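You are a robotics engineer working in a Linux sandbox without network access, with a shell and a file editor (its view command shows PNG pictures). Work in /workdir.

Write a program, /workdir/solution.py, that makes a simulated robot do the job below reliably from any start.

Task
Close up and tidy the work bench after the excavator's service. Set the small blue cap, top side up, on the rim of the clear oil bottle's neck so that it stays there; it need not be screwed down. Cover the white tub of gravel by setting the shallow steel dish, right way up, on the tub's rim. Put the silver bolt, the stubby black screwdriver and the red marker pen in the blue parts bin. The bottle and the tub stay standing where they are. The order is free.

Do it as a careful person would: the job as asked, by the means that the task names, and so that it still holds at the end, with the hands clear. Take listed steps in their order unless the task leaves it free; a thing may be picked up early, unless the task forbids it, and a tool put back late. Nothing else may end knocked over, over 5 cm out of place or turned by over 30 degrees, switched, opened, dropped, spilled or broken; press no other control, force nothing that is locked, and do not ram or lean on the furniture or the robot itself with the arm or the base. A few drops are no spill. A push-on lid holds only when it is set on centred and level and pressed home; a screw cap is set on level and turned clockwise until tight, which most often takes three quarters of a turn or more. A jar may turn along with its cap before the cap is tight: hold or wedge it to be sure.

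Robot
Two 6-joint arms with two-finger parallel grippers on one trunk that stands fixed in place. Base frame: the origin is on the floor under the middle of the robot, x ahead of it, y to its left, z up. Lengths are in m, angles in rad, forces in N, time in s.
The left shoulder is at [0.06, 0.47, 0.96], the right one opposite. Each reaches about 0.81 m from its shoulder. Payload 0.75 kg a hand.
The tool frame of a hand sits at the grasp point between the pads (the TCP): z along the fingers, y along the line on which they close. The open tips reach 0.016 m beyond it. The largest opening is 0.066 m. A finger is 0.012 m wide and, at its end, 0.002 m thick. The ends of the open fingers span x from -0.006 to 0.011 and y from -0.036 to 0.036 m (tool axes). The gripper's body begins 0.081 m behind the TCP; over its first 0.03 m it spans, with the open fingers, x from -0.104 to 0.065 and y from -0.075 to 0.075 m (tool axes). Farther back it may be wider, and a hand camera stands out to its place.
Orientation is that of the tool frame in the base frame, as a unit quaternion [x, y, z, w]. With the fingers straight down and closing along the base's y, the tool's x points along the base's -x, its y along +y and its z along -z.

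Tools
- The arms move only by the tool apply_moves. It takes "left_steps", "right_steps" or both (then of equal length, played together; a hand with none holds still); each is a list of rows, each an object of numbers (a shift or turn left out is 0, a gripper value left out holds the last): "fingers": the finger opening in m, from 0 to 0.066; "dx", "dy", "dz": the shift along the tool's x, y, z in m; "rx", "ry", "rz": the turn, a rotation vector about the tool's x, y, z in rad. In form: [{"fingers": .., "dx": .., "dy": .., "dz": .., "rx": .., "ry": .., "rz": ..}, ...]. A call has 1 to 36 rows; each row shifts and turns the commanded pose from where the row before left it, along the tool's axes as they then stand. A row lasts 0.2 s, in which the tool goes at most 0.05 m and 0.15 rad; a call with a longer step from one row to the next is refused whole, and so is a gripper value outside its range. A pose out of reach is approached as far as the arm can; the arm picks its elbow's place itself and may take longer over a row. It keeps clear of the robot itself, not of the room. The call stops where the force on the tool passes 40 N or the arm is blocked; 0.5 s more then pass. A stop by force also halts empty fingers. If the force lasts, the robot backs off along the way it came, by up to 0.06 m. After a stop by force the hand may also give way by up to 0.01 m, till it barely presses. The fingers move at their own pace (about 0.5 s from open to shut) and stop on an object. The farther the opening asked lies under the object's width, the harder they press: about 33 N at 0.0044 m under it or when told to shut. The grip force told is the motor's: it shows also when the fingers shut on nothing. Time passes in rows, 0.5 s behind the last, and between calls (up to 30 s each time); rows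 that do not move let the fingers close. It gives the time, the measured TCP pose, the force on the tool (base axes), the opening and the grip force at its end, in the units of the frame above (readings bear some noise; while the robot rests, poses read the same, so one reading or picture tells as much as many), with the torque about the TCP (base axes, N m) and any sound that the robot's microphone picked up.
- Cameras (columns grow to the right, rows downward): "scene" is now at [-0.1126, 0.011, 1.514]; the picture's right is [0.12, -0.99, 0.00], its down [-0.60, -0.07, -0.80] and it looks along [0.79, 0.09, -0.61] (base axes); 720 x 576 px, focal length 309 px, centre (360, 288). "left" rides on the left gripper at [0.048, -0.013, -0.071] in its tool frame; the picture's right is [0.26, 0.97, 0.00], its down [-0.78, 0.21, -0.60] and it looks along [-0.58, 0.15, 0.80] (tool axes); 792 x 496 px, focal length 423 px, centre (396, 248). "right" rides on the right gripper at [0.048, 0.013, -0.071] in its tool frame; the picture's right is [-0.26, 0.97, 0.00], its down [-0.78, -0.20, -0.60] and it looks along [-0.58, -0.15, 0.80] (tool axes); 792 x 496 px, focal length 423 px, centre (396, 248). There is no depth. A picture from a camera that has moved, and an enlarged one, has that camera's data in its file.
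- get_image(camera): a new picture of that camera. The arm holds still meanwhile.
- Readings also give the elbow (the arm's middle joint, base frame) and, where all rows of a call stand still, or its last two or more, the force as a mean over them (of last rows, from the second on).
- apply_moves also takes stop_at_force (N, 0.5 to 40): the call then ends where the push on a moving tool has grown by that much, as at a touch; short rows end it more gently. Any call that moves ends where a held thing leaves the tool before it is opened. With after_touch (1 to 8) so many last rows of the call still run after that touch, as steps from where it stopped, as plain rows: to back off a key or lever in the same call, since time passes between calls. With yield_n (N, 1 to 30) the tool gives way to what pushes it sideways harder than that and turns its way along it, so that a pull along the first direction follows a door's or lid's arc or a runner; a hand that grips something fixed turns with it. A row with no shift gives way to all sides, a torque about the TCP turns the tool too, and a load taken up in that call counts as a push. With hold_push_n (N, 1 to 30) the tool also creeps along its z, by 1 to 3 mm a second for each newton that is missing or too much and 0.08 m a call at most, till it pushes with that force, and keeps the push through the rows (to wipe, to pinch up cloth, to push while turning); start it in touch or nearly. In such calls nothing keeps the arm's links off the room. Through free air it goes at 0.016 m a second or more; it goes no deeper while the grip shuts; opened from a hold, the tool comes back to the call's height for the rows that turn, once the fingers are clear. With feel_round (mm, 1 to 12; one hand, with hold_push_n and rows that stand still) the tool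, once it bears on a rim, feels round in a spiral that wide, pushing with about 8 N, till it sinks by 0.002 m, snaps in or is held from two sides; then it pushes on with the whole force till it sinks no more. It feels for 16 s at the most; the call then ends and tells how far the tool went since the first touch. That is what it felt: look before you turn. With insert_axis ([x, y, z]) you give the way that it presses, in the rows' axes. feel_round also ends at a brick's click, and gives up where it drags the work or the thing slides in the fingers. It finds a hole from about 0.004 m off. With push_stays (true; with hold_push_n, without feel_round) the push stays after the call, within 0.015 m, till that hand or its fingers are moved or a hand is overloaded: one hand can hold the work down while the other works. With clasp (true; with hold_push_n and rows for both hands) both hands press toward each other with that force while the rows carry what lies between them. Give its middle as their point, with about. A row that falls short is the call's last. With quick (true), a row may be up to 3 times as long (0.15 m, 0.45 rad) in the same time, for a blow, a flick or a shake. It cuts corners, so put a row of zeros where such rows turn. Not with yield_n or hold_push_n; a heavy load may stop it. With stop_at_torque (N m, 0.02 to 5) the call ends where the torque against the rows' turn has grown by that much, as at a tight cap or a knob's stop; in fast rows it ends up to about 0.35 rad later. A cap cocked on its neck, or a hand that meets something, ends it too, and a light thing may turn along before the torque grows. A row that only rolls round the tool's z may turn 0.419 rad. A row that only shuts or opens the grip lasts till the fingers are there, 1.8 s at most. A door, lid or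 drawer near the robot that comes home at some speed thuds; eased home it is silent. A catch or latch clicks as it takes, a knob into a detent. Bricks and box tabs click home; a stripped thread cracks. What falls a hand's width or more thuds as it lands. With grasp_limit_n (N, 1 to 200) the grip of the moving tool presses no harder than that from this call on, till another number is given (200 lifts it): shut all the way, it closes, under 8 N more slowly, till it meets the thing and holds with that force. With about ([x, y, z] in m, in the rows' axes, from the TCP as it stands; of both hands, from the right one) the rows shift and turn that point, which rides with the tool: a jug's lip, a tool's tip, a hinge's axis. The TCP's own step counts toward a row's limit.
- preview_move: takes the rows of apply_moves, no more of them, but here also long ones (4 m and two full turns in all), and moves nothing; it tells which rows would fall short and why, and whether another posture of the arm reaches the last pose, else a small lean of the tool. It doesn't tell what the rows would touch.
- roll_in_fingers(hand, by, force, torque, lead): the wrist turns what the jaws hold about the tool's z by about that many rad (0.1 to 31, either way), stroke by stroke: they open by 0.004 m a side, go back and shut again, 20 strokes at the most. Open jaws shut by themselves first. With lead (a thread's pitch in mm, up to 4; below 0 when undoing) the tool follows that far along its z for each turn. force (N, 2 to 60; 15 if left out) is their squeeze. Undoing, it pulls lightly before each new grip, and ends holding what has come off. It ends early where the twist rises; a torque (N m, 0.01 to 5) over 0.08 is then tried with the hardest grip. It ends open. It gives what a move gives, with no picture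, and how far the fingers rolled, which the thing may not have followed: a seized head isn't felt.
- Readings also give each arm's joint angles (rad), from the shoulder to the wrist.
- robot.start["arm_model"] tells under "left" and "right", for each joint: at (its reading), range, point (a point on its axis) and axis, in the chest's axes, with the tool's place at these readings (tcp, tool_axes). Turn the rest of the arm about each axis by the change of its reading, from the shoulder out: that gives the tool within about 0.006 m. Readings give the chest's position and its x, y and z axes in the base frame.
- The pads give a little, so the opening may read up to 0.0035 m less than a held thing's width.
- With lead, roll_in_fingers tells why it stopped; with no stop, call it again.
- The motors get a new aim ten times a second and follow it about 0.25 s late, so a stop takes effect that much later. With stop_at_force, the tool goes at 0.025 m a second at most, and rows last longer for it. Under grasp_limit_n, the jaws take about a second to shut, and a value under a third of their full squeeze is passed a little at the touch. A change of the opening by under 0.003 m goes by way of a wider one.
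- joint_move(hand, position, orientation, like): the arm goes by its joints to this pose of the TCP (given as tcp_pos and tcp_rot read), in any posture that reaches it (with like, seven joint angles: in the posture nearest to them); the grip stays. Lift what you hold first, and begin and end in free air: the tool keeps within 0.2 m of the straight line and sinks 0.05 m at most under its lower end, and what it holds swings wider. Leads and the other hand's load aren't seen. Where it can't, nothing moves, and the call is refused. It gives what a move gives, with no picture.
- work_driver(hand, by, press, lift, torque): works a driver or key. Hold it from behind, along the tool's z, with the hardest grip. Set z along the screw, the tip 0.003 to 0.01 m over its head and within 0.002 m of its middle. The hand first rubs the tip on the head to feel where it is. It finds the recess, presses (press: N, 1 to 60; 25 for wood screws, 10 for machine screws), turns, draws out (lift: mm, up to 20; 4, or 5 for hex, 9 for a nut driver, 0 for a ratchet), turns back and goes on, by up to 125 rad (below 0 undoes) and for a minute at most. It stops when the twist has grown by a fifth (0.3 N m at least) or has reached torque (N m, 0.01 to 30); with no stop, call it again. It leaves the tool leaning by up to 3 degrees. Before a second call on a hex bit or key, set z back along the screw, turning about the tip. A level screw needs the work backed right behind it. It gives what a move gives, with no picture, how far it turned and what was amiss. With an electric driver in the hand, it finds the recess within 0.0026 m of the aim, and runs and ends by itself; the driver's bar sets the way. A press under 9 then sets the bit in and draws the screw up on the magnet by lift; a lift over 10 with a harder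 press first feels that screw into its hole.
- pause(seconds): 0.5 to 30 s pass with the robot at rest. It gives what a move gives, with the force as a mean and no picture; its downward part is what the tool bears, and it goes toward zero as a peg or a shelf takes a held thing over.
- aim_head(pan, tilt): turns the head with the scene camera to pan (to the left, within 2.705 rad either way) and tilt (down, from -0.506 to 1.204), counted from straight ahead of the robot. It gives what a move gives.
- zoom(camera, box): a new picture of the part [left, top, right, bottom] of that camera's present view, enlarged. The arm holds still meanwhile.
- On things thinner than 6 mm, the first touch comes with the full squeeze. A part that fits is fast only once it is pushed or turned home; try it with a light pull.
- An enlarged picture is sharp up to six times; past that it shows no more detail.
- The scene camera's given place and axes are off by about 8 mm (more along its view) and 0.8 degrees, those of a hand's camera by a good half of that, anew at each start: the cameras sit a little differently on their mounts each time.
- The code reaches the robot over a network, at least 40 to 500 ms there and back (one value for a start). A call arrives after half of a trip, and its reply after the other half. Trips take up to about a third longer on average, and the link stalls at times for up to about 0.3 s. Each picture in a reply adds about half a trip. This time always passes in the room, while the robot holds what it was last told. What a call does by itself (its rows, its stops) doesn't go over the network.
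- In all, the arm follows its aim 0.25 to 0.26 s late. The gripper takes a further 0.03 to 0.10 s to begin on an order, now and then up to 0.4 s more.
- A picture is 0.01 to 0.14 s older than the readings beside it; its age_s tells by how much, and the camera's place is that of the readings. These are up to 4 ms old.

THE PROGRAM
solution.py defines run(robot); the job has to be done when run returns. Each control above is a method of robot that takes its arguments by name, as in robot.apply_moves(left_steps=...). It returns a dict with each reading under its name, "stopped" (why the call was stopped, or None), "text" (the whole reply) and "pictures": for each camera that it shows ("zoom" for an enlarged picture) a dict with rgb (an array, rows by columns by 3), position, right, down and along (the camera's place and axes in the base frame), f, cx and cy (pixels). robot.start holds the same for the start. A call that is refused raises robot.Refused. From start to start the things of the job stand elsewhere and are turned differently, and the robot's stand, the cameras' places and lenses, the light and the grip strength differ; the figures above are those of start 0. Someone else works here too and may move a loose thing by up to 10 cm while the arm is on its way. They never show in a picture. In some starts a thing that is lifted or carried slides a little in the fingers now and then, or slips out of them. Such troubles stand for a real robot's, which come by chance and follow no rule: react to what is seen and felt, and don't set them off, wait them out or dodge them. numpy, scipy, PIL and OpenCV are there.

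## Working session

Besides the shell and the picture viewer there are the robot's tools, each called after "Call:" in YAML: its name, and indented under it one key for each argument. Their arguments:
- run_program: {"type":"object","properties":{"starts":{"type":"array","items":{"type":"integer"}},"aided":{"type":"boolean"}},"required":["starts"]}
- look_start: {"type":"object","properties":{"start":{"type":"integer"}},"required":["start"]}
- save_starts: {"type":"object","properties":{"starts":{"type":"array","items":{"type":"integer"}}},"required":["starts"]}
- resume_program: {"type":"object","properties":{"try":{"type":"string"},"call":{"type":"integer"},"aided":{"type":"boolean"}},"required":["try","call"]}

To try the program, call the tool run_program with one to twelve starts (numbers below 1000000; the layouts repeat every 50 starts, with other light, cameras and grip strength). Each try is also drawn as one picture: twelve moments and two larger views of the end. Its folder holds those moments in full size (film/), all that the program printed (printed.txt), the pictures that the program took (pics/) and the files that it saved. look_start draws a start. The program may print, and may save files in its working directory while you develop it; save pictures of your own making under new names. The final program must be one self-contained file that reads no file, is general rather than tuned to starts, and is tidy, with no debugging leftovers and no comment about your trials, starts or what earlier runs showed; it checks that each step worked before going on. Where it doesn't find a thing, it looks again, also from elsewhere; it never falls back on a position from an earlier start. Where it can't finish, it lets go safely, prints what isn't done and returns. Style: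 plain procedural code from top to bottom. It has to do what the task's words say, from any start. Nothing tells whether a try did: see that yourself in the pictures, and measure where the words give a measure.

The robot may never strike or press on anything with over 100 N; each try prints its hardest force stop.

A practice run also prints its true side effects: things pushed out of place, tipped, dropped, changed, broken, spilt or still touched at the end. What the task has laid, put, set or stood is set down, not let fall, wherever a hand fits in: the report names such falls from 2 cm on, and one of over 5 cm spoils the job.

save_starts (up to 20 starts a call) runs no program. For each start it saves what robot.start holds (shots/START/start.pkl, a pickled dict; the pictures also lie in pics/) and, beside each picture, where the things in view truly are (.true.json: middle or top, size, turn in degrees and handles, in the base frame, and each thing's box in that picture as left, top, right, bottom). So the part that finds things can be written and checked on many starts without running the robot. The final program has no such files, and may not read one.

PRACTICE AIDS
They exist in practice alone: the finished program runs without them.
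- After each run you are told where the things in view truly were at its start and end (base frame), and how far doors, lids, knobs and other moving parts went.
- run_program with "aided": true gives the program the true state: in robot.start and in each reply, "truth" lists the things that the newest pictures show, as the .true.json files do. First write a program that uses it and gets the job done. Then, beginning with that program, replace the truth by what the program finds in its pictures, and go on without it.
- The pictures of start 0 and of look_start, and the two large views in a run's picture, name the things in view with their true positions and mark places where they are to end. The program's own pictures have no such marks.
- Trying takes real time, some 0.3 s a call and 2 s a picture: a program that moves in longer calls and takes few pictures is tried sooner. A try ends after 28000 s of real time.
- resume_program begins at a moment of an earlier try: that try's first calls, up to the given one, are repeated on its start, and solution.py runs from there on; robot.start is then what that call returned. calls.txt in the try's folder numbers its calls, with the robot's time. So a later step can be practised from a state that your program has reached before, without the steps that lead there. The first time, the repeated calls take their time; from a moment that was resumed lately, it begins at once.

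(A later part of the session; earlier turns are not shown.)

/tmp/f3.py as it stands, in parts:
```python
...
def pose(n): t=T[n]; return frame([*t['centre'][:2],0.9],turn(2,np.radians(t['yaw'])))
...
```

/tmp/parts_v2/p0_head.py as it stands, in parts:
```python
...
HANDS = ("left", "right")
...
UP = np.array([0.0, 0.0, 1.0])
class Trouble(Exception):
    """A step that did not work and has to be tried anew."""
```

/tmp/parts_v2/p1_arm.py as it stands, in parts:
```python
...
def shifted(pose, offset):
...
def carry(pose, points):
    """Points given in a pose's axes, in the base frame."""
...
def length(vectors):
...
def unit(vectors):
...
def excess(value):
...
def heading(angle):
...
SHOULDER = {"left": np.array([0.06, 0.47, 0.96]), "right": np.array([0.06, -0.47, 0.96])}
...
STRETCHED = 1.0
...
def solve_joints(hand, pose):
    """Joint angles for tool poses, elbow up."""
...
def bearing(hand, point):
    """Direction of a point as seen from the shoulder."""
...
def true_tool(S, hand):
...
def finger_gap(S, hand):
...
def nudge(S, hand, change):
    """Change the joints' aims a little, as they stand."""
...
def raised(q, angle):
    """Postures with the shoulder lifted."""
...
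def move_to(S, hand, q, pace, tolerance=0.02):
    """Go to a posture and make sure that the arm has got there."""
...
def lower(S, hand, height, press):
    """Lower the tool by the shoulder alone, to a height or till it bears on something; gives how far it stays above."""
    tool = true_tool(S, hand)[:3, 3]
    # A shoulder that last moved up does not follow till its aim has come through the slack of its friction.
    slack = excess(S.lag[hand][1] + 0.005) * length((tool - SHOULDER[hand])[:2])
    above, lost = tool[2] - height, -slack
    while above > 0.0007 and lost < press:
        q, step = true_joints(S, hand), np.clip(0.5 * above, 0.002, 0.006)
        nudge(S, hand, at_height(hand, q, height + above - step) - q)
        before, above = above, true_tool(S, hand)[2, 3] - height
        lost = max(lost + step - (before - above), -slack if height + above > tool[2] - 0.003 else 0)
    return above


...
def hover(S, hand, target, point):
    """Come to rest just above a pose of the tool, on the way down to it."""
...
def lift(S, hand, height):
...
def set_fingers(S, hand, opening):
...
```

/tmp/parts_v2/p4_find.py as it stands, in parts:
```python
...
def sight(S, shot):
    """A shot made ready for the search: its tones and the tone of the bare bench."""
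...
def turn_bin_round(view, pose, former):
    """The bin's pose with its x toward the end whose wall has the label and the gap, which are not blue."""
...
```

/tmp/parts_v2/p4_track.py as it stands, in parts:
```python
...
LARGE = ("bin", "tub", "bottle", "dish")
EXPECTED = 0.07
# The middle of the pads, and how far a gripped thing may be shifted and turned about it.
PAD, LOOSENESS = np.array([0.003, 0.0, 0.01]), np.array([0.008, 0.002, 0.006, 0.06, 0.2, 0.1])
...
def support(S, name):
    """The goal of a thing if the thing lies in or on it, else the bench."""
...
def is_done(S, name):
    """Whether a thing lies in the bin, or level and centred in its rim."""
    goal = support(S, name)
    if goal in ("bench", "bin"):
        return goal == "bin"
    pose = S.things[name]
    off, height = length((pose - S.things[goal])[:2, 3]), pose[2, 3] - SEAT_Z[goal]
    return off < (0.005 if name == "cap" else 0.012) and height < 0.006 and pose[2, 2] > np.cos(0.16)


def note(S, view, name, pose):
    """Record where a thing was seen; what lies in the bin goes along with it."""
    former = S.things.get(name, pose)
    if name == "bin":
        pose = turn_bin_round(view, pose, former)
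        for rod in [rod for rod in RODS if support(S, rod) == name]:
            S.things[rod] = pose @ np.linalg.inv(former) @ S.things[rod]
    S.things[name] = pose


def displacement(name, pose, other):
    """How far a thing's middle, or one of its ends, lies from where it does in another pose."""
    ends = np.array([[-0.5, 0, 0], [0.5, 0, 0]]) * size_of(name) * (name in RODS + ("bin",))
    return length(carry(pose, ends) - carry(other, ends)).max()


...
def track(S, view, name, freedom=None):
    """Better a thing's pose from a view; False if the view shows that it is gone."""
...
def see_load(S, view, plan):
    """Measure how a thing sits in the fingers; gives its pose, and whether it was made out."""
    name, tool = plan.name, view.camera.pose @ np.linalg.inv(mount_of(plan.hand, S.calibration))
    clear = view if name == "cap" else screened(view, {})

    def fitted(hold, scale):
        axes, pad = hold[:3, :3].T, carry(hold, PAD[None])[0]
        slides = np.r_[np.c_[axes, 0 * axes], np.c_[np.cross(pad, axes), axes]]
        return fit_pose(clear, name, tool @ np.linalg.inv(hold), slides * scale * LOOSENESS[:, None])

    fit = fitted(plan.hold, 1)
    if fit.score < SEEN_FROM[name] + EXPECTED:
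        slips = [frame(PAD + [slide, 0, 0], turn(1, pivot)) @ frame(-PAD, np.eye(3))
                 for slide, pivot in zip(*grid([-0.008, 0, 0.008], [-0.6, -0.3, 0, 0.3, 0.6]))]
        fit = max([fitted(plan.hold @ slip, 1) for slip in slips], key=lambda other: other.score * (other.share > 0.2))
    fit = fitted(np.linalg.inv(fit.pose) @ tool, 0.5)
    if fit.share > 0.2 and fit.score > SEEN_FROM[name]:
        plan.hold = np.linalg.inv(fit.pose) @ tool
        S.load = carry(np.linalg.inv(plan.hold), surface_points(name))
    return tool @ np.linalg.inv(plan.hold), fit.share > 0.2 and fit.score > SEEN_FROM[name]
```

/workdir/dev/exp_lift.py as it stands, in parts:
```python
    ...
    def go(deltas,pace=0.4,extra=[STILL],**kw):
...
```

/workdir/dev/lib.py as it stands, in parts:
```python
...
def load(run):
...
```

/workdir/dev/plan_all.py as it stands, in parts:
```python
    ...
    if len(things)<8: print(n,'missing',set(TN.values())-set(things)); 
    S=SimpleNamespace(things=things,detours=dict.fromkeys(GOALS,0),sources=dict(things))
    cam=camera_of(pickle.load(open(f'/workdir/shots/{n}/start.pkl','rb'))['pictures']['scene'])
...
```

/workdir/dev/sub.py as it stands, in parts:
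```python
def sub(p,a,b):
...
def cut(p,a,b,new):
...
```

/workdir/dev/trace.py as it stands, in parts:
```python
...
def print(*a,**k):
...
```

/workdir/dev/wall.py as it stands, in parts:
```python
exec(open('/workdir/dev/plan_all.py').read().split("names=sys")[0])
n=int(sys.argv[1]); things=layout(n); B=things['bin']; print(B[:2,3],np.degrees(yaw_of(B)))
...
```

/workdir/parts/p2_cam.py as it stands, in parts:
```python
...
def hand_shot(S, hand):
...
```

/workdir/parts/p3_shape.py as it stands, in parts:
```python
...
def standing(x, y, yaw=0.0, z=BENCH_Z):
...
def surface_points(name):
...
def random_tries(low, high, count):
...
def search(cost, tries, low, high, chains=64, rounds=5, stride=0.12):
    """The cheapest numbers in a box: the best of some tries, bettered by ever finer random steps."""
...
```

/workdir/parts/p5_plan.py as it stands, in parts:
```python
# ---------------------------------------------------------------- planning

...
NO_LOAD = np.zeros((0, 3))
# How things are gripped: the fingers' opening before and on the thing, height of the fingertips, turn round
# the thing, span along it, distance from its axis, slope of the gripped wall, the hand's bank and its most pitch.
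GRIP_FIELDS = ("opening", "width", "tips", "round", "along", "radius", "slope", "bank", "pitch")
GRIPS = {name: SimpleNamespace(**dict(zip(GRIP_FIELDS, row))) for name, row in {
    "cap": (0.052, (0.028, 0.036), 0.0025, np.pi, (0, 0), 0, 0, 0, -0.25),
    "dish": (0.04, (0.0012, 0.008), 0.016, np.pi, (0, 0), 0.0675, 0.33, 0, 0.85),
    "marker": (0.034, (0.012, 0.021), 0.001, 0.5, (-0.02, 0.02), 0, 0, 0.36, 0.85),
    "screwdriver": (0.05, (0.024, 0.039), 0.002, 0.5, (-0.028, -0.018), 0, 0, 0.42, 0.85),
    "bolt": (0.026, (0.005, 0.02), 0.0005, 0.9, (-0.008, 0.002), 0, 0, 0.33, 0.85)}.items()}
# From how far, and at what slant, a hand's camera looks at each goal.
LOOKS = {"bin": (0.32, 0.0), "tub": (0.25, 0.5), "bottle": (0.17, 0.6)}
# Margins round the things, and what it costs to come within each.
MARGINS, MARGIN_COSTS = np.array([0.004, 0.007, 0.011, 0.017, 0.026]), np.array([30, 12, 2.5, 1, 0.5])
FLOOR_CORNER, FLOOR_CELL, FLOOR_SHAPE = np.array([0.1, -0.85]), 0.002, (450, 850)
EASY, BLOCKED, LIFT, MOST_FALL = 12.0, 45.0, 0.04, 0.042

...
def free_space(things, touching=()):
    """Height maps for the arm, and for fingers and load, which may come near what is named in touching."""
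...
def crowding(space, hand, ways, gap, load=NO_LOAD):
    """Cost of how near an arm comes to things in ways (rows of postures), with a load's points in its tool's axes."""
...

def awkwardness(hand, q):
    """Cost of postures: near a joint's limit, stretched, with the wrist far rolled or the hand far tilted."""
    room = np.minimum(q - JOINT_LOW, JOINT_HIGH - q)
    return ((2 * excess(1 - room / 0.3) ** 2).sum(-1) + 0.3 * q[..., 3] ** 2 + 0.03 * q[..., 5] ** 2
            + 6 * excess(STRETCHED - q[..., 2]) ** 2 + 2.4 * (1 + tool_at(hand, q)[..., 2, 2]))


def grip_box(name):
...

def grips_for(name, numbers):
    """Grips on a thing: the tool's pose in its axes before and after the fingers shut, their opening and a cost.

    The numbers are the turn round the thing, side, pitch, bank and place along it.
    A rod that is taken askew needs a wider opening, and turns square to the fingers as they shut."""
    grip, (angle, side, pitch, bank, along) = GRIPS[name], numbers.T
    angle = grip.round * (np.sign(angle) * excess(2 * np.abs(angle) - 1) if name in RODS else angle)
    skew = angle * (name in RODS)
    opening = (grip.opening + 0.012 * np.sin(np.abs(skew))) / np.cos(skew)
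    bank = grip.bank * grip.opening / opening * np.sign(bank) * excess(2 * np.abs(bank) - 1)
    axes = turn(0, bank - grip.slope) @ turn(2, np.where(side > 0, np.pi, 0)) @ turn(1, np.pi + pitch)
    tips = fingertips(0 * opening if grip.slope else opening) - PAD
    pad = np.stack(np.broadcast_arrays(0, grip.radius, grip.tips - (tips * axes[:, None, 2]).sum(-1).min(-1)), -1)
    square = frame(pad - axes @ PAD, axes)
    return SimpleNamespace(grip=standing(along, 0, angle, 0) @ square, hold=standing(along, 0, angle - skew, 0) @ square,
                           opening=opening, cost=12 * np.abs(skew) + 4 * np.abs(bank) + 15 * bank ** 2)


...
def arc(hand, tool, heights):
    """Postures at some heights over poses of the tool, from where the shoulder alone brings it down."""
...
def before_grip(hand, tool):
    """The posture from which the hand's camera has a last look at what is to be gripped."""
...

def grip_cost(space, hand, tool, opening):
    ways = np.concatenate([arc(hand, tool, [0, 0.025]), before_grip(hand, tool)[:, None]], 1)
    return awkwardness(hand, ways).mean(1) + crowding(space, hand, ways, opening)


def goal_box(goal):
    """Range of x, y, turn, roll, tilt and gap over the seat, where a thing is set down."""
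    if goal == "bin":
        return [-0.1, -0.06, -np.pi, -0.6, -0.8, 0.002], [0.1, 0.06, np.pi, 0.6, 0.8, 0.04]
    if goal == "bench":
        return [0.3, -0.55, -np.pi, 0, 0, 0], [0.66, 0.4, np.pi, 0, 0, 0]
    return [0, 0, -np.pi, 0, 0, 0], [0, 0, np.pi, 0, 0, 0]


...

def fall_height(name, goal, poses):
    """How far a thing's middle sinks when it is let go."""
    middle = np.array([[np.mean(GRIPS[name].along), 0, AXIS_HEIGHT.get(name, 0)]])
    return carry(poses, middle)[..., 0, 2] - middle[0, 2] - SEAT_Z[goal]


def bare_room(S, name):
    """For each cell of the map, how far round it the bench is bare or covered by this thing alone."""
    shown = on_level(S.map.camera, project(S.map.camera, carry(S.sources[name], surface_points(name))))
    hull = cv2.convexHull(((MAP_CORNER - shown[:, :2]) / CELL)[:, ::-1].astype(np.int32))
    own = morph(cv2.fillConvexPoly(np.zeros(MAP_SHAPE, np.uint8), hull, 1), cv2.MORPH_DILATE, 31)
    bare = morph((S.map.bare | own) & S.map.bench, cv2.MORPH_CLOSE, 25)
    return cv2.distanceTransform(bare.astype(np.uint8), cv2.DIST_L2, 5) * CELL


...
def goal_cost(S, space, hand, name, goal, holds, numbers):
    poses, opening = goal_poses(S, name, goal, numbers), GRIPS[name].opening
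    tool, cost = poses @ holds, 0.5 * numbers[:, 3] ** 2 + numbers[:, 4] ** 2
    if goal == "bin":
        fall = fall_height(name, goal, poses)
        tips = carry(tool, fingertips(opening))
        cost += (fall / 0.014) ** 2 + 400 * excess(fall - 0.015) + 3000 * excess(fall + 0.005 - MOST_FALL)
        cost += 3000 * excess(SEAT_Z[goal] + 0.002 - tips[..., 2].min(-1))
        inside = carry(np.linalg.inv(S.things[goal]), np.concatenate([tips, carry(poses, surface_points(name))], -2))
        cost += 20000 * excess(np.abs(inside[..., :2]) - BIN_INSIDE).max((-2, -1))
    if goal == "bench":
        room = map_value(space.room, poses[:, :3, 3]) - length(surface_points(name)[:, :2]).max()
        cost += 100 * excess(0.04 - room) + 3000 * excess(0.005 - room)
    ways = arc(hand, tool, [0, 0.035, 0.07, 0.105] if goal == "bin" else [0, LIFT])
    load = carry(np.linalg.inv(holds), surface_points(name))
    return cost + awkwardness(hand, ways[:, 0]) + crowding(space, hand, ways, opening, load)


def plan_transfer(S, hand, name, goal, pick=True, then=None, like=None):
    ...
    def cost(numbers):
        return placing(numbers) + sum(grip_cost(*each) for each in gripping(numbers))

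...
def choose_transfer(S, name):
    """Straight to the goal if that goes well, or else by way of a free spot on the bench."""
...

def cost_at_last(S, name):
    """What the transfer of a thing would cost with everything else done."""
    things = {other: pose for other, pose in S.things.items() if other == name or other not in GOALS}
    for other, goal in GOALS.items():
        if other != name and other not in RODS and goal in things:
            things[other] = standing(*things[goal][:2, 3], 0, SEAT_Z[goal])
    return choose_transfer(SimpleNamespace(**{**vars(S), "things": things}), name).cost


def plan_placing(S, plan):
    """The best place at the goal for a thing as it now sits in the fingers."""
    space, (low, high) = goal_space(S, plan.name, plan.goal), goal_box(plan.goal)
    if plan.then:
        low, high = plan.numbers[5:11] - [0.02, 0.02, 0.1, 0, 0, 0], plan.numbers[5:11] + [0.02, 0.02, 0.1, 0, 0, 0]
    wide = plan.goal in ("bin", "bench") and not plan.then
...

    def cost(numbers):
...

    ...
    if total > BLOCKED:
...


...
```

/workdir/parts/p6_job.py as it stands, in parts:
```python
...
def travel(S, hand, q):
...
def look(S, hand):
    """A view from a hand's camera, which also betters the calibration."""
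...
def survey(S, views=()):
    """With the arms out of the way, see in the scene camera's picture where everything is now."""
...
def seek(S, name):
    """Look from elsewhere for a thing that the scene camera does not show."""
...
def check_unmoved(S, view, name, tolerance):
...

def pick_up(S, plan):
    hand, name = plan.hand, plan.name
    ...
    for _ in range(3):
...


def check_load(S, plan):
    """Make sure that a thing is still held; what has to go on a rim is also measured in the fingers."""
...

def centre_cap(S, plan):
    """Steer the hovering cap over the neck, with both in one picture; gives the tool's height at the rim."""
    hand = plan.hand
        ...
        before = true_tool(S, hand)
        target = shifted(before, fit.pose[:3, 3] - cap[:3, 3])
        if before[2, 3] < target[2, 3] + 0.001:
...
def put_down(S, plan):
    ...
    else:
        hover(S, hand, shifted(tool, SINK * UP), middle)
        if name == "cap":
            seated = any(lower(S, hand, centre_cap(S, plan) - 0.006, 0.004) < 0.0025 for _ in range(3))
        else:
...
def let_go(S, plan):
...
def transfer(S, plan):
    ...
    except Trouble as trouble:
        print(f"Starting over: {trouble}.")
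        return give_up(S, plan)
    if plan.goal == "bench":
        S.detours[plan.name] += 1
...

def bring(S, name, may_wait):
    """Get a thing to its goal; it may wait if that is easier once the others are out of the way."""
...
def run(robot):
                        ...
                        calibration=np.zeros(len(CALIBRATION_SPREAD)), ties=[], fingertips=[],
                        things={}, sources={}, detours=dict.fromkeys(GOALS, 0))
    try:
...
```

```bash
cd /workdir && python3 dev/jt.py 015_start19/ right 257 306 | cut -c1-135; python3 - <<'E'
exec(open('/workdir/dev/lib.py').read())
L=load('015_start19/')
for k in range(300,307): print(k,L[k][0],L[k][3]['right_joint angles'],L[k][3]['time'])
E
```

```text
257 2 dcmd [  0   0   0 -16 -14   0] dq [ -4  11 -20 -11   2  -6] lag [ 4 -2  2 -4  8 -1] q [ 0.35  0.91 -0.01  1.32] z 1147.5 F [-7.3,
258 2 dcmd [ 0  0  0 16 21  0] dq [ 0 -1  3  3  7  3] lag [  4  -3   5 -17  -5   2] q [ 0.34  0.91 -0.    1.33] z 1146.1 F [-3.0, -2.3,
259 3 dcmd [ 1 50  0  0  0  0] dq [ 1 51 -5  5 10  2] lag [  5  -1   1 -11   4   4] q [0.4  0.9  0.   1.34] z 1118.8 F [-15.4, -6.9, -7
260 2 dcmd [0 5 0 0 0 0] dq [-1  7 -1  4  0 -3] lag [ 3  1  0 -7  4  1] q [0.4  0.9  0.01 1.34] z 1115.2 F [-19.6, -7.8, -10.9]
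261 2 dcmd [0 4 0 0 0 0] dq [ 0  0  1  1 -3  2] lag [ 3 -3  1 -6  1  3] q [0.4  0.9  0.01 1.34] z 1115.3 F [-0.5, 1.4, 5.8]
262 2 dcmd [0 4 0 0 0 0] dq [ 1  6  0 -3  1 -1] lag [ 4 -1  0 -8  2  2] q [0.41 0.9  0.   1.34] z 1112.0 F [-12.6, -6.6, -6.0]
264 2 dcmd [0 4 0 0 0 0] dq [ 0  1 -1  0  0  0] lag [ 4 -3 -1 -8  2  2] q [0.41 0.9  0.   1.34] z 1111.9 F [-1.9, -1.3, 3.9]
265 2 dcmd [0 4 0 0 0 0] dq [ 0  5  1 -1  0  2] lag [ 4 -2  0 -9  2  4] q [0.41 0.9  0.   1.34] z 1108.7 F [-14.0, -7.1, -6.2]
266 2 dcmd [ 0  0  0 12 15  0] dq [ 0  2 -3 11 10 -4] lag [  4   0  -2 -10  -3   0] q [0.42 0.9  0.01 1.35] z 1108.0 F [-1.0, 0.5, 2.8]
267 2 dcmd [ 0  0  0 -6  0  0] dq [ 0 -2  5 -1  1 -2] lag [ 4 -2  3 -5 -2 -2] q [0.41 0.91 0.01 1.35] z 1106.9 F [-14.6, -5.3, -6.0]
268 2 dcmd [  0   0   0  -5 -12   0] dq [-2  3 -4  1 -8 -2] lag [ 2  1 -1  1  2 -4] q [0.42 0.9  0.01 1.34] z 1107.4 F [0.1, 1.3, 4.0]
269 2 dcmd [ 0  0  0 -2 14  0] dq [ 0  2 -3 -5 17  3] lag [ 2  3 -4 -3  6 -1] q [0.42 0.9  0.01 1.36] z 1106.0 F [-18.0, -6.7, -9.8]
270 2 dcmd [ 0  0  0  6 -9  0] dq [ 0  1 -1  0  1  0] lag [ 2  3 -5 -8 15 -1] q [0.42 0.9  0.01 1.36] z 1106.1 F [-19.0, -8.1, -10.9]
272 3 dcmd [  0 -51   2   0  -1   0] dq [  0 -14   7   1 -15   1] lag [ 2 41  0 -7  1  0] q [0.41 0.9  0.01 1.34] z 1112.3 F [14.0, 5.3
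273 2 dcmd [0 4 0 0 0 0] dq [ 0 -3  3 -1 -4  0] lag [ 3 34  3 -8 -3  0] q [0.4  0.91 0.01 1.34] z 1113.1 F [27.8, 12.2, 13.2]
274 2 dcmd [0 4 0 0 0 0] dq [0 0 0 0 0 0] lag [ 3 30  3 -8 -3  0] q [0.4  0.91 0.01 1.34] z 1113.2 F [17.6, 6.9, 6.8]
275 2 dcmd [0 4 0 0 0 0] dq [ 0 -1  2  0  1  0] lag [ 3 26  5 -8 -2  1] q [0.4  0.91 0.01 1.34] z 1113.0 F [-1.4, -0.4, -6.2]
276 2 dcmd [0 4 0 0 0 0] dq [ 0  0 -1  0  1  0] lag [ 3 22  4 -8 -1  1] q [0.4  0.91 0.01 1.34] z 1113.3 F [7.1, 2.4, 1.9]
277 2 dcmd [0 4 0 0 0 0] dq [ 0  1 -2  0  1  0] lag [ 3 19  2 -8  0  0] q [0.4  0.91 0.01 1.34] z 1113.5 F [1.1, 1.3, -0.9]
278 2 dcmd [0 4 0 0 0 0] dq [0 0 0 1 2 0] lag [ 2 15  2 -7  3  0] q [0.4  0.91 0.01 1.35] z 1113.5 F [-8.8, -3.8, -8.4]
279 2 dcmd [0 4 0 0 0 0] dq [ 1  0 -1 -3 -1  1] lag [  3  12   2 -10   2   1] q [0.4  0.91 0.01 1.35] z 1113.9 F [9.1, 3.5, 6.5]
280 2 dcmd [0 4 0 0 0 0] dq [ 0 -1  1  0 -1  0] lag [  3   7   3 -10   1   1] q [0.4  0.91 0.01 1.34] z 1113.8 F [-13.5, -5.0, -8.9]
281 2 dcmd [0 4 0 0 0 0] dq [ 0  2 -3  0  4  0] lag [ 3  5  0 -9  5  1] q [0.4  0.9  0.01 1.35] z 1113.9 F [-7.7, -3.2, -2.5]
282 2 dcmd [0 4 0 0 0 0] dq [ 0  0  1 -1 -3  0] lag [  4   1   1 -10   2   1] q [0.4  0.91 0.01 1.35] z 1113.8 F [-20.8, -9.0, -12.0]
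283 2 dcmd [0 4 0 0 0 0] dq [ 0  2 -4  0  2  0] lag [  4  -1  -3 -10   4   1] q [0.4  0.9  0.01 1.35] z 1113.9 F [-6.4, -1.8, 0.3]
284 2 dcmd [0 4 0 0 0 0] dq [-1  1  7  4 -8 -1] lag [ 3 -4  4 -6 -5  0] q [0.41 0.91 0.01 1.34] z 1111.7 F [-6.4, -2.6, 0.7]
285 2 dcmd [0 4 0 0 0 0] dq [ 1  7 -5 -3  6  1] lag [ 4 -1 -1 -9  1  2] q [0.41 0.9  0.01 1.34] z 1109.5 F [-11.1, -4.1, -3.7]
286 2 dcmd [ 0  0  0 -1  2  0] dq [0 0 1 0 0 0] lag [ 4 -1  0 -8 -2  2] q [0.41 0.9  0.01 1.34] z 1109.4 F [-10.1, -4.4, -3.0]
287 2 dcmd [ 0  0  0 -1  2  0] dq [ 0  3  1 -2  5 -2] lag [ 3  1  0 -9  2  0] q [0.41 0.9  0.01 1.35] z 1107.2 F [-24.5, -11.4, -14.6]
288 2 dcmd [  0   0   0   1 -10   0] dq [ 0  3 -6  1 -2  0] lag [ 3  4 -6 -9 11 -1] q [0.42 0.9  0.01 1.35] z 1107.8 F [-10.1, -4.7, -4
289 2 dcmd [ 0  0  0  1 13  0] dq [ 1 -2  5 -1 -5  1] lag [  4   2  -1 -10  -7   0] q [0.42 0.9  0.01 1.34] z 1107.5 F [0.2, 0.9, 2.3]
290 2 dcmd [ 0  0  0 -1  3  0] dq [-1  1  5  3  3 -1] lag [ 3  3  5 -7 -6  0] q [0.42 0.91 0.01 1.35] z 1104.5 F [3.7, 2.1, 4.5]
292 3 dcmd [ -1 -60  -1   0   1   0] dq [  0 -24  -6  -2  14   1] lag [ 3 39  0 -9  7  1] q [0.39 0.9  0.01 1.36] z 1119.0 F [13.3, 5.3
293 3 dcmd [0 8 0 0 0 0] dq [ 0 -1  1  0 -8  0] lag [ 4 30  0 -8 -2  1] q [0.39 0.9  0.01 1.35] z 1120.0 F [17.3, 7.4, 6.6]
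294 3 dcmd [0 9 0 0 0 0] dq [ 0  0 -1  0  0  0] lag [ 4 21  0 -8 -1  1] q [0.39 0.9  0.01 1.35] z 1120.1 F [19.1, 8.5, 11.1]
295 3 dcmd [0 9 0 0 0 0] dq [ 1  1 -2 -2  3  1] lag [  4  13  -2 -10   2   1] q [0.39 0.9  0.01 1.36] z 1120.0 F [0.0, -0.3, 1.6]
296 3 dcmd [0 9 0 0 0 0] dq [-1 -2  4  2 -5 -1] lag [ 3  2  2 -8 -3  1] q [0.39 0.9  0.01 1.35] z 1119.8 F [9.9, 4.5, 9.6]
297 3 dcmd [0 9 0 0 0 0] dq [ 0  0  1  1 -4  0] lag [ 3 -6  4 -7 -7  1] q [0.39 0.91 0.01 1.35] z 1119.5 F [3.2, 2.5, 7.4]
298 3 dcmd [0 9 0 0 0 0] dq [ 0 12 -3  1  6  1] lag [ 3 -4  1 -6 -1  1] q [0.4  0.9  0.01 1.35] z 1113.7 F [1.0, -0.4, 4.8]
299 2 dcmd [0 4 0 0 0 0] dq [ 1  5 -1 -4 -1  1] lag [  4  -2   0 -10  -2   2] q [0.41 0.9  0.01 1.35] z 1111.4 F [-10.0, -5.0, -3.5]
300 2 dcmd [0 4 0 0 0 0] dq [ 0 -1  8  0 -7  0] lag [  4  -7   8 -10  -9   2] q [0.41 0.91 0.01 1.34] z 1109.5 F [4.4, 2.6, 8.5]
301 2 dcmd [  0   0   0   0 -21   0] dq [-1  6 -2  3 -5 -1] lag [ 3  0  6 -8  7  1] q [0.41 0.91 0.01 1.34] z 1107.2 F [-22.4, -10.1, -
303 2 dcmd [0 6 0 0 0 0] dq [ 0  4 -4 -1 -1  0] lag [ 3 -3  1 -8  6  1] q [0.42 0.9  0.01 1.34] z 1106.8 F [-22.6, -9.2, -10.7]
304 2 dcmd [0 6 0 0 0 0] dq [ 0  1  0 -1 -7  0] lag [ 3 -8  1 -9 -1  1] q [0.42 0.9  0.01 1.33] z 1107.0 F [-8.4, -3.6, 1.2]
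305 2 dcmd [0 6 0 0 0 0] dq [ 0  2 -3  0  1  0] lag [  3 -12  -1  -9  -1   1] q [0.42 0.9  0.01 1.33] z 1106.9 F [-16.6, -6.8, -2.2]
306 2 dcmd [0 6 0 0 0 0] dq [ 0  5 -9  0  4  0] lag [  3 -13 -10 -10   3   1] q [0.43 0.89 0.01 1.34] z 1107.2 F [-22.9, -8.8, -5.2]
300 apply_moves [0.394, 0.41, 0.0, 0.906, 0.01, 1.347, 0.047] 438.9
301 apply_moves [0.394, 0.417, 0.0, 0.904, 0.009, 1.34, 0.047] 439.9
302 get_image [0.394, 0.417, 0.0, 0.904, 0.009, 1.34, 0.047] 439.9
303 apply_moves [0.394, 0.419, 0.0, 0.901, 0.009, 1.339, 0.047] 441.2
304 apply_moves [0.394, 0.421, 0.0, 0.901, 0.009, 1.332, 0.047] 442.2
305 apply_moves [0.394, 0.424, 0.0, 0.895, 0.009, 1.335, 0.047] 443.2
306 apply_moves [0.394, 0.426, 0.0, 0.892, 0.009, 1.335, 0.047] 444.2
```

```bash
cd /workdir && cp -r parts /tmp/parts_v3 && python3 - <<'E'
exec(open('/workdir/dev/sub.py').read())
P='parts/p5_plan.py'
cut(P,'# How things are gripped','# From how far','''# How things are gripped: the fingers' opening before and on the thing, height of the fingertips, turn round
# the thing, span along it, distance from its axis, slope of the gripped wall, the hand's bank, its most pitch,
# and what it costs to bear the thing with a stretched arm.
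GRIP_FIELDS = ("opening", "width", "tips", "round", "along", "radius", "slope", "bank", "pitch", "strain")
GRIPS = {name: SimpleNamespace(**dict(zip(GRIP_FIELDS, row))) for name, row in {
    "cap": (0.052, (0.028, 0.036), 0.0025, np.pi, (0, 0), 0, 0, 0, -0.25, 6),
    "dish": (0.04, (0.0012, 0.008), 0.016, np.pi, (0, 0), 0.0675, 0.33, 0, 0.85, 200),
    "marker": (0.034, (0.012, 0.021), 0.001, 0.5, (-0.02, 0.02), 0, 0, 0.36, 0.85, 10),
    "screwdriver": (0.05, (0.024, 0.039), 0.002, 0.5, (-0.028, -0.018), 0, 0, 0.42, 0.85, 10),
    "bolt": (0.026, (0.005, 0.02), 0.0005, 0.9, (-0.008, 0.002), 0, 0, 0.33, 0.85, 10),
    "bin": (0.04, (0.0012, 0.014), 0.1, np.pi, (-0.05, 0.05), 0.071, 0, 0, 0.85, 20)}.items()}
''')
sub(P,'EASY, BLOCKED, LIFT, MOST_FALL = 12.0, 45.0, 0.04, 0.042','EASY, TIGHT, BLOCKED = 12.0, 24.0, 45.0\nLIFT, MOST_FALL, SLIDE = 0.04, 0.042, 0.036')
sub(P,'def awkwardness(hand, q):','def awkwardness(hand, q, strain=6):')
sub(P,'+ 6 * excess(STRETCHED','+ strain * excess(STRETCHED')
sub(P,'''    angle = grip.round * (np.sign(angle) * excess(2 * np.abs(angle) - 1) if name in RODS else angle)
''','''    angle = grip.round * (past_middle(angle) if name in RODS else np.round(angle) if name == "bin" else angle)
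''')
sub(P,'opening * np.sign(bank) * excess(2 * np.abs(bank) - 1)','opening * past_middle(bank)')
sub(P,'def grips_for(name','''def past_middle(numbers):
    """Numbers from -1 to 1, of which the middle half count as zero."""
    return np.sign(numbers) * excess(2 * np.abs(numbers) - 1)


def grips_for(name''')
cut(P,'def grip_cost','def goal_box','''def grip_cost(S, name, space, hand, tool, opening):
    """Cost of gripping a thing at some poses of the tool; postures that have failed before are shunned."""
    ways = np.concatenate([arc(hand, tool, [0, 0.025]), before_grip(hand, tool)[:, None]], 1)
    failures = sum(8 * np.exp(-(length(ways[:, 0, :5] - q[:5]) / 0.3) ** 2) for q in S.failures[hand])
    return awkwardness(hand, ways, GRIPS[name].strain).mean(1) + crowding(space, hand, ways, opening) + failures


''')
sub(P,'awkwardness(hand, ways[:, 0]) + crowding','awkwardness(hand, ways[:, 0], GRIPS[name].strain) + crowding')
sub(P,'sum(grip_cost(*each) for','sum(grip_cost(S, name, *each) for')
cut(P,'def cost_at_last','def plan_placing','''def cost_among(S, name, things):
    """What the transfer of a thing would cost if things stood otherwise."""
    return choose_transfer(SimpleNamespace(**{**vars(S), "things": things}), name).cost


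def all_else_done(S, name):
    """How things will stand when only one of them is left to do."""
    things = {other: pose for other, pose in S.things.items() if other == name or other not in GOALS}
    for other, goal in GOALS.items():
        if other != name and other not in RODS and goal in things:
            things[other] = standing(*things[goal][:2, 3], 0, SEAT_Z[goal])
    return things


def plan_slide(S, name):
    """A grip on the top of one of the bin's long walls, for sliding the bin a little away from a thing."""
    pose, space, (low, high) = S.things["bin"], free_space(S.things, ("bench", "bin")), grip_box("bin")
    hand = min(HANDS, key=lambda hand: length(pose[:2, 3] - SHOULDER[hand][:2]))
    place = carry(np.linalg.inv(pose) @ S.things[name], middle_of(name))[0, :2]
    shift = SLIDE * pose[:3, :2] @ unit(np.clip(place, -BIN_HALF, BIN_HALF) - place)

    def cost(numbers):
        grips = grips_for("bin", numbers)
        return sum(grip_cost(S, "bin", space, hand, end @ grips.grip, grips.opening) for end in (pose, shifted(pose, shift)))

    numbers, total = search(cost, random_tries(low, high, 2000), low, high, 16)
    best = grips_for("bin", numbers[None])
    return SimpleNamespace(name="bin", hand=hand, cost=total, grip=best.grip[0], opening=best.opening[0], shift=shift)


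''')
cut(P,'def fall_height','def bare_room','''def middle_of(name):
    """The point of a thing round which its weight lies."""
    return np.array([[np.mean(GRIPS[name].along), 0, AXIS_HEIGHT.get(name, 0)]])


def fall_height(name, goal, poses):
    """How far a thing's middle sinks when it is let go."""
    return carry(poses, middle_of(name))[..., 0, 2] - middle_of(name)[0, 2] - SEAT_Z[goal]


''')
P='parts/p6_job.py'
cut(P,'def pick_up','def check_load','''def grasp(S, plan):
    """Go to a thing, looking at it on the way, and shut the fingers on it."""
    hand, name = plan.hand, plan.name
    set_fingers(S, hand, plan.opening)
    for _ in range(3):
        former = S.things[name]
        space = free_space(S.things, ("bench", name, support(S, name)))
        if not grip_cost(S, name, space, hand, (former @ plan.grip)[None], plan.opening)[0] < BLOCKED:
            raise Trouble(f"the {name} needs another grip")
        travel(S, hand, before_grip(hand, former @ plan.grip))
        if not track(S, look(S, hand), name):
            del S.things[name]
            raise Trouble(f"the {name} is not where it was")
        if displacement(name, S.things[name], former) < 0.006:
            break
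    tool = S.things[name] @ plan.grip
    hover(S, hand, tool, PAD)
    check_unmoved(S, sight(S, hand_shot(S, hand)), name, 0.008)
    if lower(S, hand, tool[2, 3], 0.005) > 0.005:
        raise Trouble(f"the fingers do not get down round the {name}")
    set_fingers(S, hand, 0)
    if not GRIPS[name].width[0] < finger_gap(S, hand) < GRIPS[name].width[1]:
        raise Trouble(f"the {name} is not between the fingers")


def pick_up(S, plan):
    hand, name = plan.hand, plan.name
    grasp(S, plan)
    S.held, S.sources[name] = name, S.things.pop(name)
    plan.hold = shifted(plan.hold, (true_tool(S, hand) - S.sources[name] @ plan.grip)[2, 3] * UP)
    S.load = carry(np.linalg.inv(plan.hold), surface_points(name))
    lift(S, hand, LIFT)
    check_load(S, plan)


''')
sub(P,'''def centre_cap(S, plan):
    """Steer''','''def drawn_in(hand, tool, distance):
    """A pose a little nearer to the shoulder: a hand that bears on something drifts outward."""
    return shifted(tool, -distance * heading(bearing(hand, tool[:3, 3])))


def centre_cap(S, plan, inward):
    """Steer''')
sub(P,'target = shifted(before, fit.pose[:3, 3] - cap[:3, 3])','target = drawn_in(hand, shifted(before, fit.pose[:3, 3] - cap[:3, 3]), inward)')
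sub(P,'hover(S, hand, shifted(tool, SINK * UP), middle)','hover(S, hand, drawn_in(hand, shifted(tool, SINK * UP), 0.0025), middle)')
sub(P,'seated = any(lower(S, hand, centre_cap(S, plan) - 0.006, 0.004) < 0.0025 for _ in range(3))','seated = any(lower(S, hand, centre_cap(S, plan, inward) - 0.006, 0.004) < 0.0025 for inward in (0.001, 0.002, 0))')
sub(P,'''        print(f"Starting over: {trouble}.")
''','''        print(f"Starting over: {trouble}.")
        S.failures[plan.hand].append(solve_joints(plan.hand, S.sources[plan.name] @ plan.grip))
''')
cut(P,'def bring','# -------------------------------------------------------------','''def make_room(S, name, cost):
    """Slide the bin away from a part that lies close by its wall, once at the most; tells whether that was tried."""
    if name not in RODS or S.bin_slid:
        return False
    plan = plan_slide(S, name)
    if plan.cost > BLOCKED or cost_among(S, name, {**S.things, "bin": shifted(S.things["bin"], plan.shift)}) > 0.7 * min(cost, BLOCKED):
        return False
    try:
        grasp(S, plan)
        S.bin_slid = True
        move_to(S, plan.hand, solve_joints(plan.hand, shifted(true_tool(S, plan.hand), plan.shift)), 0.2, 0.01)
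        note_bin(S, shifted(S.things["bin"], plan.shift))
    finally:
        let_go(S, plan)
    return True


def bring(S, name, may_wait):
    """Get a thing to its goal; it may wait if that is hard, or easier once the others are out of the way."""
    for _ in range(4):
        if S.reply["time"] > S.surveyed:
            survey(S)
        for needed in (GOALS[name], name):
            if needed not in S.things:
                seek(S, needed)
        if is_done(S, name):
            return
        S.sources[name] = S.things[name]
        plan = choose_transfer(S, name)
        if may_wait and plan.cost > EASY and (plan.cost > TIGHT or cost_among(S, name, all_else_done(S, name)) < 0.7 * plan.cost):
            return
        if plan.cost > TIGHT and make_room(S, name, plan.cost):
            continue
        if plan.cost > BLOCKED:
            raise Trouble(f"the {name} is hard to get at")
        transfer(S, plan)


''')
sub(P,'things={}, sources={}, detours=dict.fromkeys(GOALS, 0))','things={}, sources={}, detours=dict.fromkeys(GOALS, 0), failures={hand: [] for hand in HANDS}, bin_slid=False)')
P='parts/p4_track.py'
cut(P,'def note(S','def displacement','''def note_bin(S, pose):
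    """Record where the bin is; what lies in it goes along."""
    for rod in [rod for rod in RODS if support(S, rod) == "bin"]:
        S.things[rod] = pose @ np.linalg.inv(S.things["bin"]) @ S.things[rod]
    S.things["bin"] = pose


def note(S, view, name, pose):
    """Record where a thing was seen."""
    if name == "bin":
        note_bin(S, turn_bin_round(view, pose, S.things.get(name, pose)))
    else:
        S.things[name] = pose


''')
cut(P,'    pose = S.things[name]\n    off','def note_bin','''    pose = S.things[name]
    errors = length((pose - S.things[goal])[:2, 3]), pose[2, 3] - SEAT_Z[goal], length(pose[:2, 2])
    return np.less(errors, SEATED[name]).all()


''')
sub(P,'EXPECTED = 0.07\n','''EXPECTED, SEEN_IN_HAND = 0.07, 0.63
# How far off centre, how high and how tilted a thing may be on its rim.
SEATED = {"cap": (0.005, 0.006, 0.16), "dish": (0.012, 0.004, 0.06)}
''')
sub(P,'if fit.score < SEEN_FROM[name] + EXPECTED:','if fit.score < SEEN_IN_HAND:')
cut(P,'    if fit.share > 0.2 and fit.score > SEEN_FROM[name]:','XXXX' if 0 else '    return tool @','''    seen = fit.share > 0.18 and fit.score > SEEN_IN_HAND
    if seen:
        plan.hold = np.linalg.inv(fit.pose) @ tool
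        S.load = carry(np.linalg.inv(plan.hold), surface_points(name))
''')
sub(P,'np.linalg.inv(plan.hold), fit.share > 0.2 and fit.score > SEEN_FROM[name]','np.linalg.inv(plan.hold), seen')
P='parts/p1_arm.py'
sub(P,'''    slack = excess(S.lag[hand][1] + 0.005) * length((tool - SHOULDER[hand])[:2])
''','''    if S.lag[hand][1] > 0.025:
        nudge(S, hand, -raised(np.zeros(6), S.lag[hand][1] - 0.018))
    tool = true_tool(S, hand)[:3, 3]
    slack = excess(S.lag[hand][1] + 0.005) * length((tool - SHOULDER[hand])[:2])
''')
sub(P,'''    tool = true_tool(S, hand)[:3, 3]
    # A shoulder''','''    # A shoulder''')
sub('dev/plan_all.py','sources=dict(things))','sources=dict(things),failures={h:[] for h in HANDS})')
E
cat dev/sub.py; dev/build.sh; time python3 dev/plan_all.py "range(40)" dish | cut -c1-70 | paste - -
```

```text
def sub(p,a,b):
    p='/workdir/'+p; s=open(p).read(); assert a in s,(p,a); open(p,'w').write(s.replace(a,b))
def cut(p,a,b,new):
    p='/workdir/'+p; s=open(p).read(); i=s.index(a); j=s.index(b,i) if b else len(s); open(p,'w').write(s[:i]+new+s[j:])
1734 solution.py
 0 bin 0.46 0.25    1 r 0.45| di  l 2.0 e0.96/1.15	 1 bin 0.43 0.24  -13 r 0.44| di  r 1.0 e0.98/2.04
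 2 bin 0.67 0.18  -95 r 0.68| di  r 1.1 e0.99/1.83	 3 bin 0.39 0.25    4 r 0.40| di  r 1.4 e0.99/1.58
 4 bin 0.44 0.30 -175 r 0.41| di  l 1.5 e1.42/0.99	 5 bin 0.58 0.23 -177 r 0.57| di  r 2.4 e0.98/1.51
 6 bin 0.43 0.36  105 r 0.38| di  l 2.5 e1.51/0.99	 7 bin 0.43 0.29 -178 r 0.42| di  r 0.8 e0.99/1.48
 8 bin 0.56 0.40  -18 r 0.51| di  l 0.5 e1.38/1.00	 9 bin 0.49 0.15    1 r 0.54| di  r 0.3 e1.03/1.95
10 bin 0.54 0.30   -1 r 0.51| di  r 2.6 e0.99/1.71	11 bin 0.57 0.22 -163 r 0.57| di  r 1.9 e0.98/1.54
12 bin 0.51 0.23  171 r 0.51| di  r 1.2 e0.99/1.95	13 bin 0.53 0.23 -177 r 0.52| di  l 1.2 e1.02/0.99
14 bin 0.54 0.35 -169 r 0.49| di  l 1.3 e1.28/0.97	15 bin 0.54 0.22   89 r 0.54| di  r 3.5 e0.92/1.81
16 bin 0.56 0.30  179 r 0.52| di* r 0.5 e1.25/1.23	17 bin 0.63 0.24 -166 r 0.61| di  r 1.7 e0.99/1.73
18 bin 0.46 0.39  167 r 0.41| di  l 0.8 e1.49/1.00	19 bin 0.53 0.28 -168 r 0.51| di  l 2.0 e0.96/1.45
20 bin 0.46 0.28  -14 r 0.45| di  r 4.5 e0.92/1.90	21 bin 0.57 0.25   10 r 0.56| di  l 2.8 e1.07/0.96
22 bin 0.54 0.28  176 r 0.51| di  r 0.9 e0.99/1.95	23 bin 0.58 0.34   -8 r 0.54| di  l 4.4 e1.24/0.90
24 bin 0.51 0.21 -180 r 0.52| di  r 1.1 e0.99/1.99	25 bin 0.53 0.29  174 r 0.50| di* r 7.4 e0.98/1.21
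26 bin 0.36 0.12  -50 r 0.46| di  r 0.3 e1.16/1.70	27 bin 0.48 0.27   26 r 0.46| di* r 0.4 e1.01/1.00
28 bin 0.63 0.27   -6 r 0.60| di* r 1.0 e0.92/1.13	29 bin 0.60 0.26  170 r 0.58| di* r 0.3 e1.00/1.00
30 bin 0.59 0.33    0 r 0.55| di* r 0.3 e1.00/1.06	31 bin 0.43 0.36   10 r 0.39| di  l 1.7 e1.62/0.99
32 bin 0.52 0.30  -21 r 0.49| di* r 0.3 e0.96/1.09	33 bin 0.62 0.25    1 r 0.60| di  l13.0 e1.06/0.80
34 bin 0.54 0.32    5 r 0.50| di  l 0.9 e0.99/1.42	35 bin 0.42 0.25    1 r 0.42| di  r 2.0 e0.93/1.43
36 bin 0.64 0.32   -1 r 0.60| di  l 2.7 e0.98/1.04	37 bin 0.52 0.21    6 r 0.52| di  r 1.0 e0.99/2.12
38 bin 0.67 0.33   22 r 0.63| di  l 3.8 e1.08/0.93	39 bin 0.47 0.28   -9 r 0.45| di  l 1.5 e0.97/1.10
real	1m23.826s
user	1m22.367s
sys	0m1.564s
```

```bash
cd /workdir && wc -l parts/*.py solution.py && cat dev/build.sh && ls dev runs | head -150
```

```text
    19 parts/p0_head.py
   304 parts/p1_arm.py
   252 parts/p2_cam.py
    88 parts/p3_shape.py
   228 parts/p4_find.py
   149 parts/p4_track.py
   353 parts/p5_plan.py
   341 parts/p6_job.py
  1734 solution.py
  3468 total
#!/bin/bash
# usage: build.sh [dev files appended]
cd /workdir; cat parts/p*.py "$@" > solution.py; python3 -m py_compile solution.py && wc -l solution.py
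dev:
base.py
build.sh
cache.py
capdrift.py
d1.py
dbg.py
dishhold.py
dishscene.py
e2.py
e3.py
e4.py
e5.py
e6.py
e7.py
exp_lift.py
far.py
far2.py
jt.py
kin.py
lib.py
mem.py
mont.py
moved.py
notes.sh
pics.py
plan_all.py
reg.py
replan.py
rim.py
shapefit.py
stops.py
sub.py
t1.py
t2.py
t2.sh
t2s.py
t2v.py
t3.py
t4.py
t5.py
t6.py
t7.py
t8.py
t9.py
tags.py
trace.py
truth.py
v1.py
v2.py
v3.py
v4.py
wall.py

runs:
003_start0
004_start0
005_start1
006_start2
007_start3
008_start3
009_start10
009_start11
009_start12
009_start13
009_start14
009_start15
009_start4
009_start5
009_start6
009_start7
009_start8
009_start9
010_start3
011_start3
012_start0
012_start1
012_start2
012_start3
013_start10
013_start11
013_start4
013_start5
013_start6
013_start7
013_start8
013_start9
014_start12
014_start13
014_start14
014_start15
014_start16
014_start17
014_start18
014_start19
014_start2
014_start20
014_start21
014_start22
015_start13
015_start19
015_start20
015_start23
015_start24
015_start25
015_start26
015_start27
015_start28
015_start29
016_start27
```

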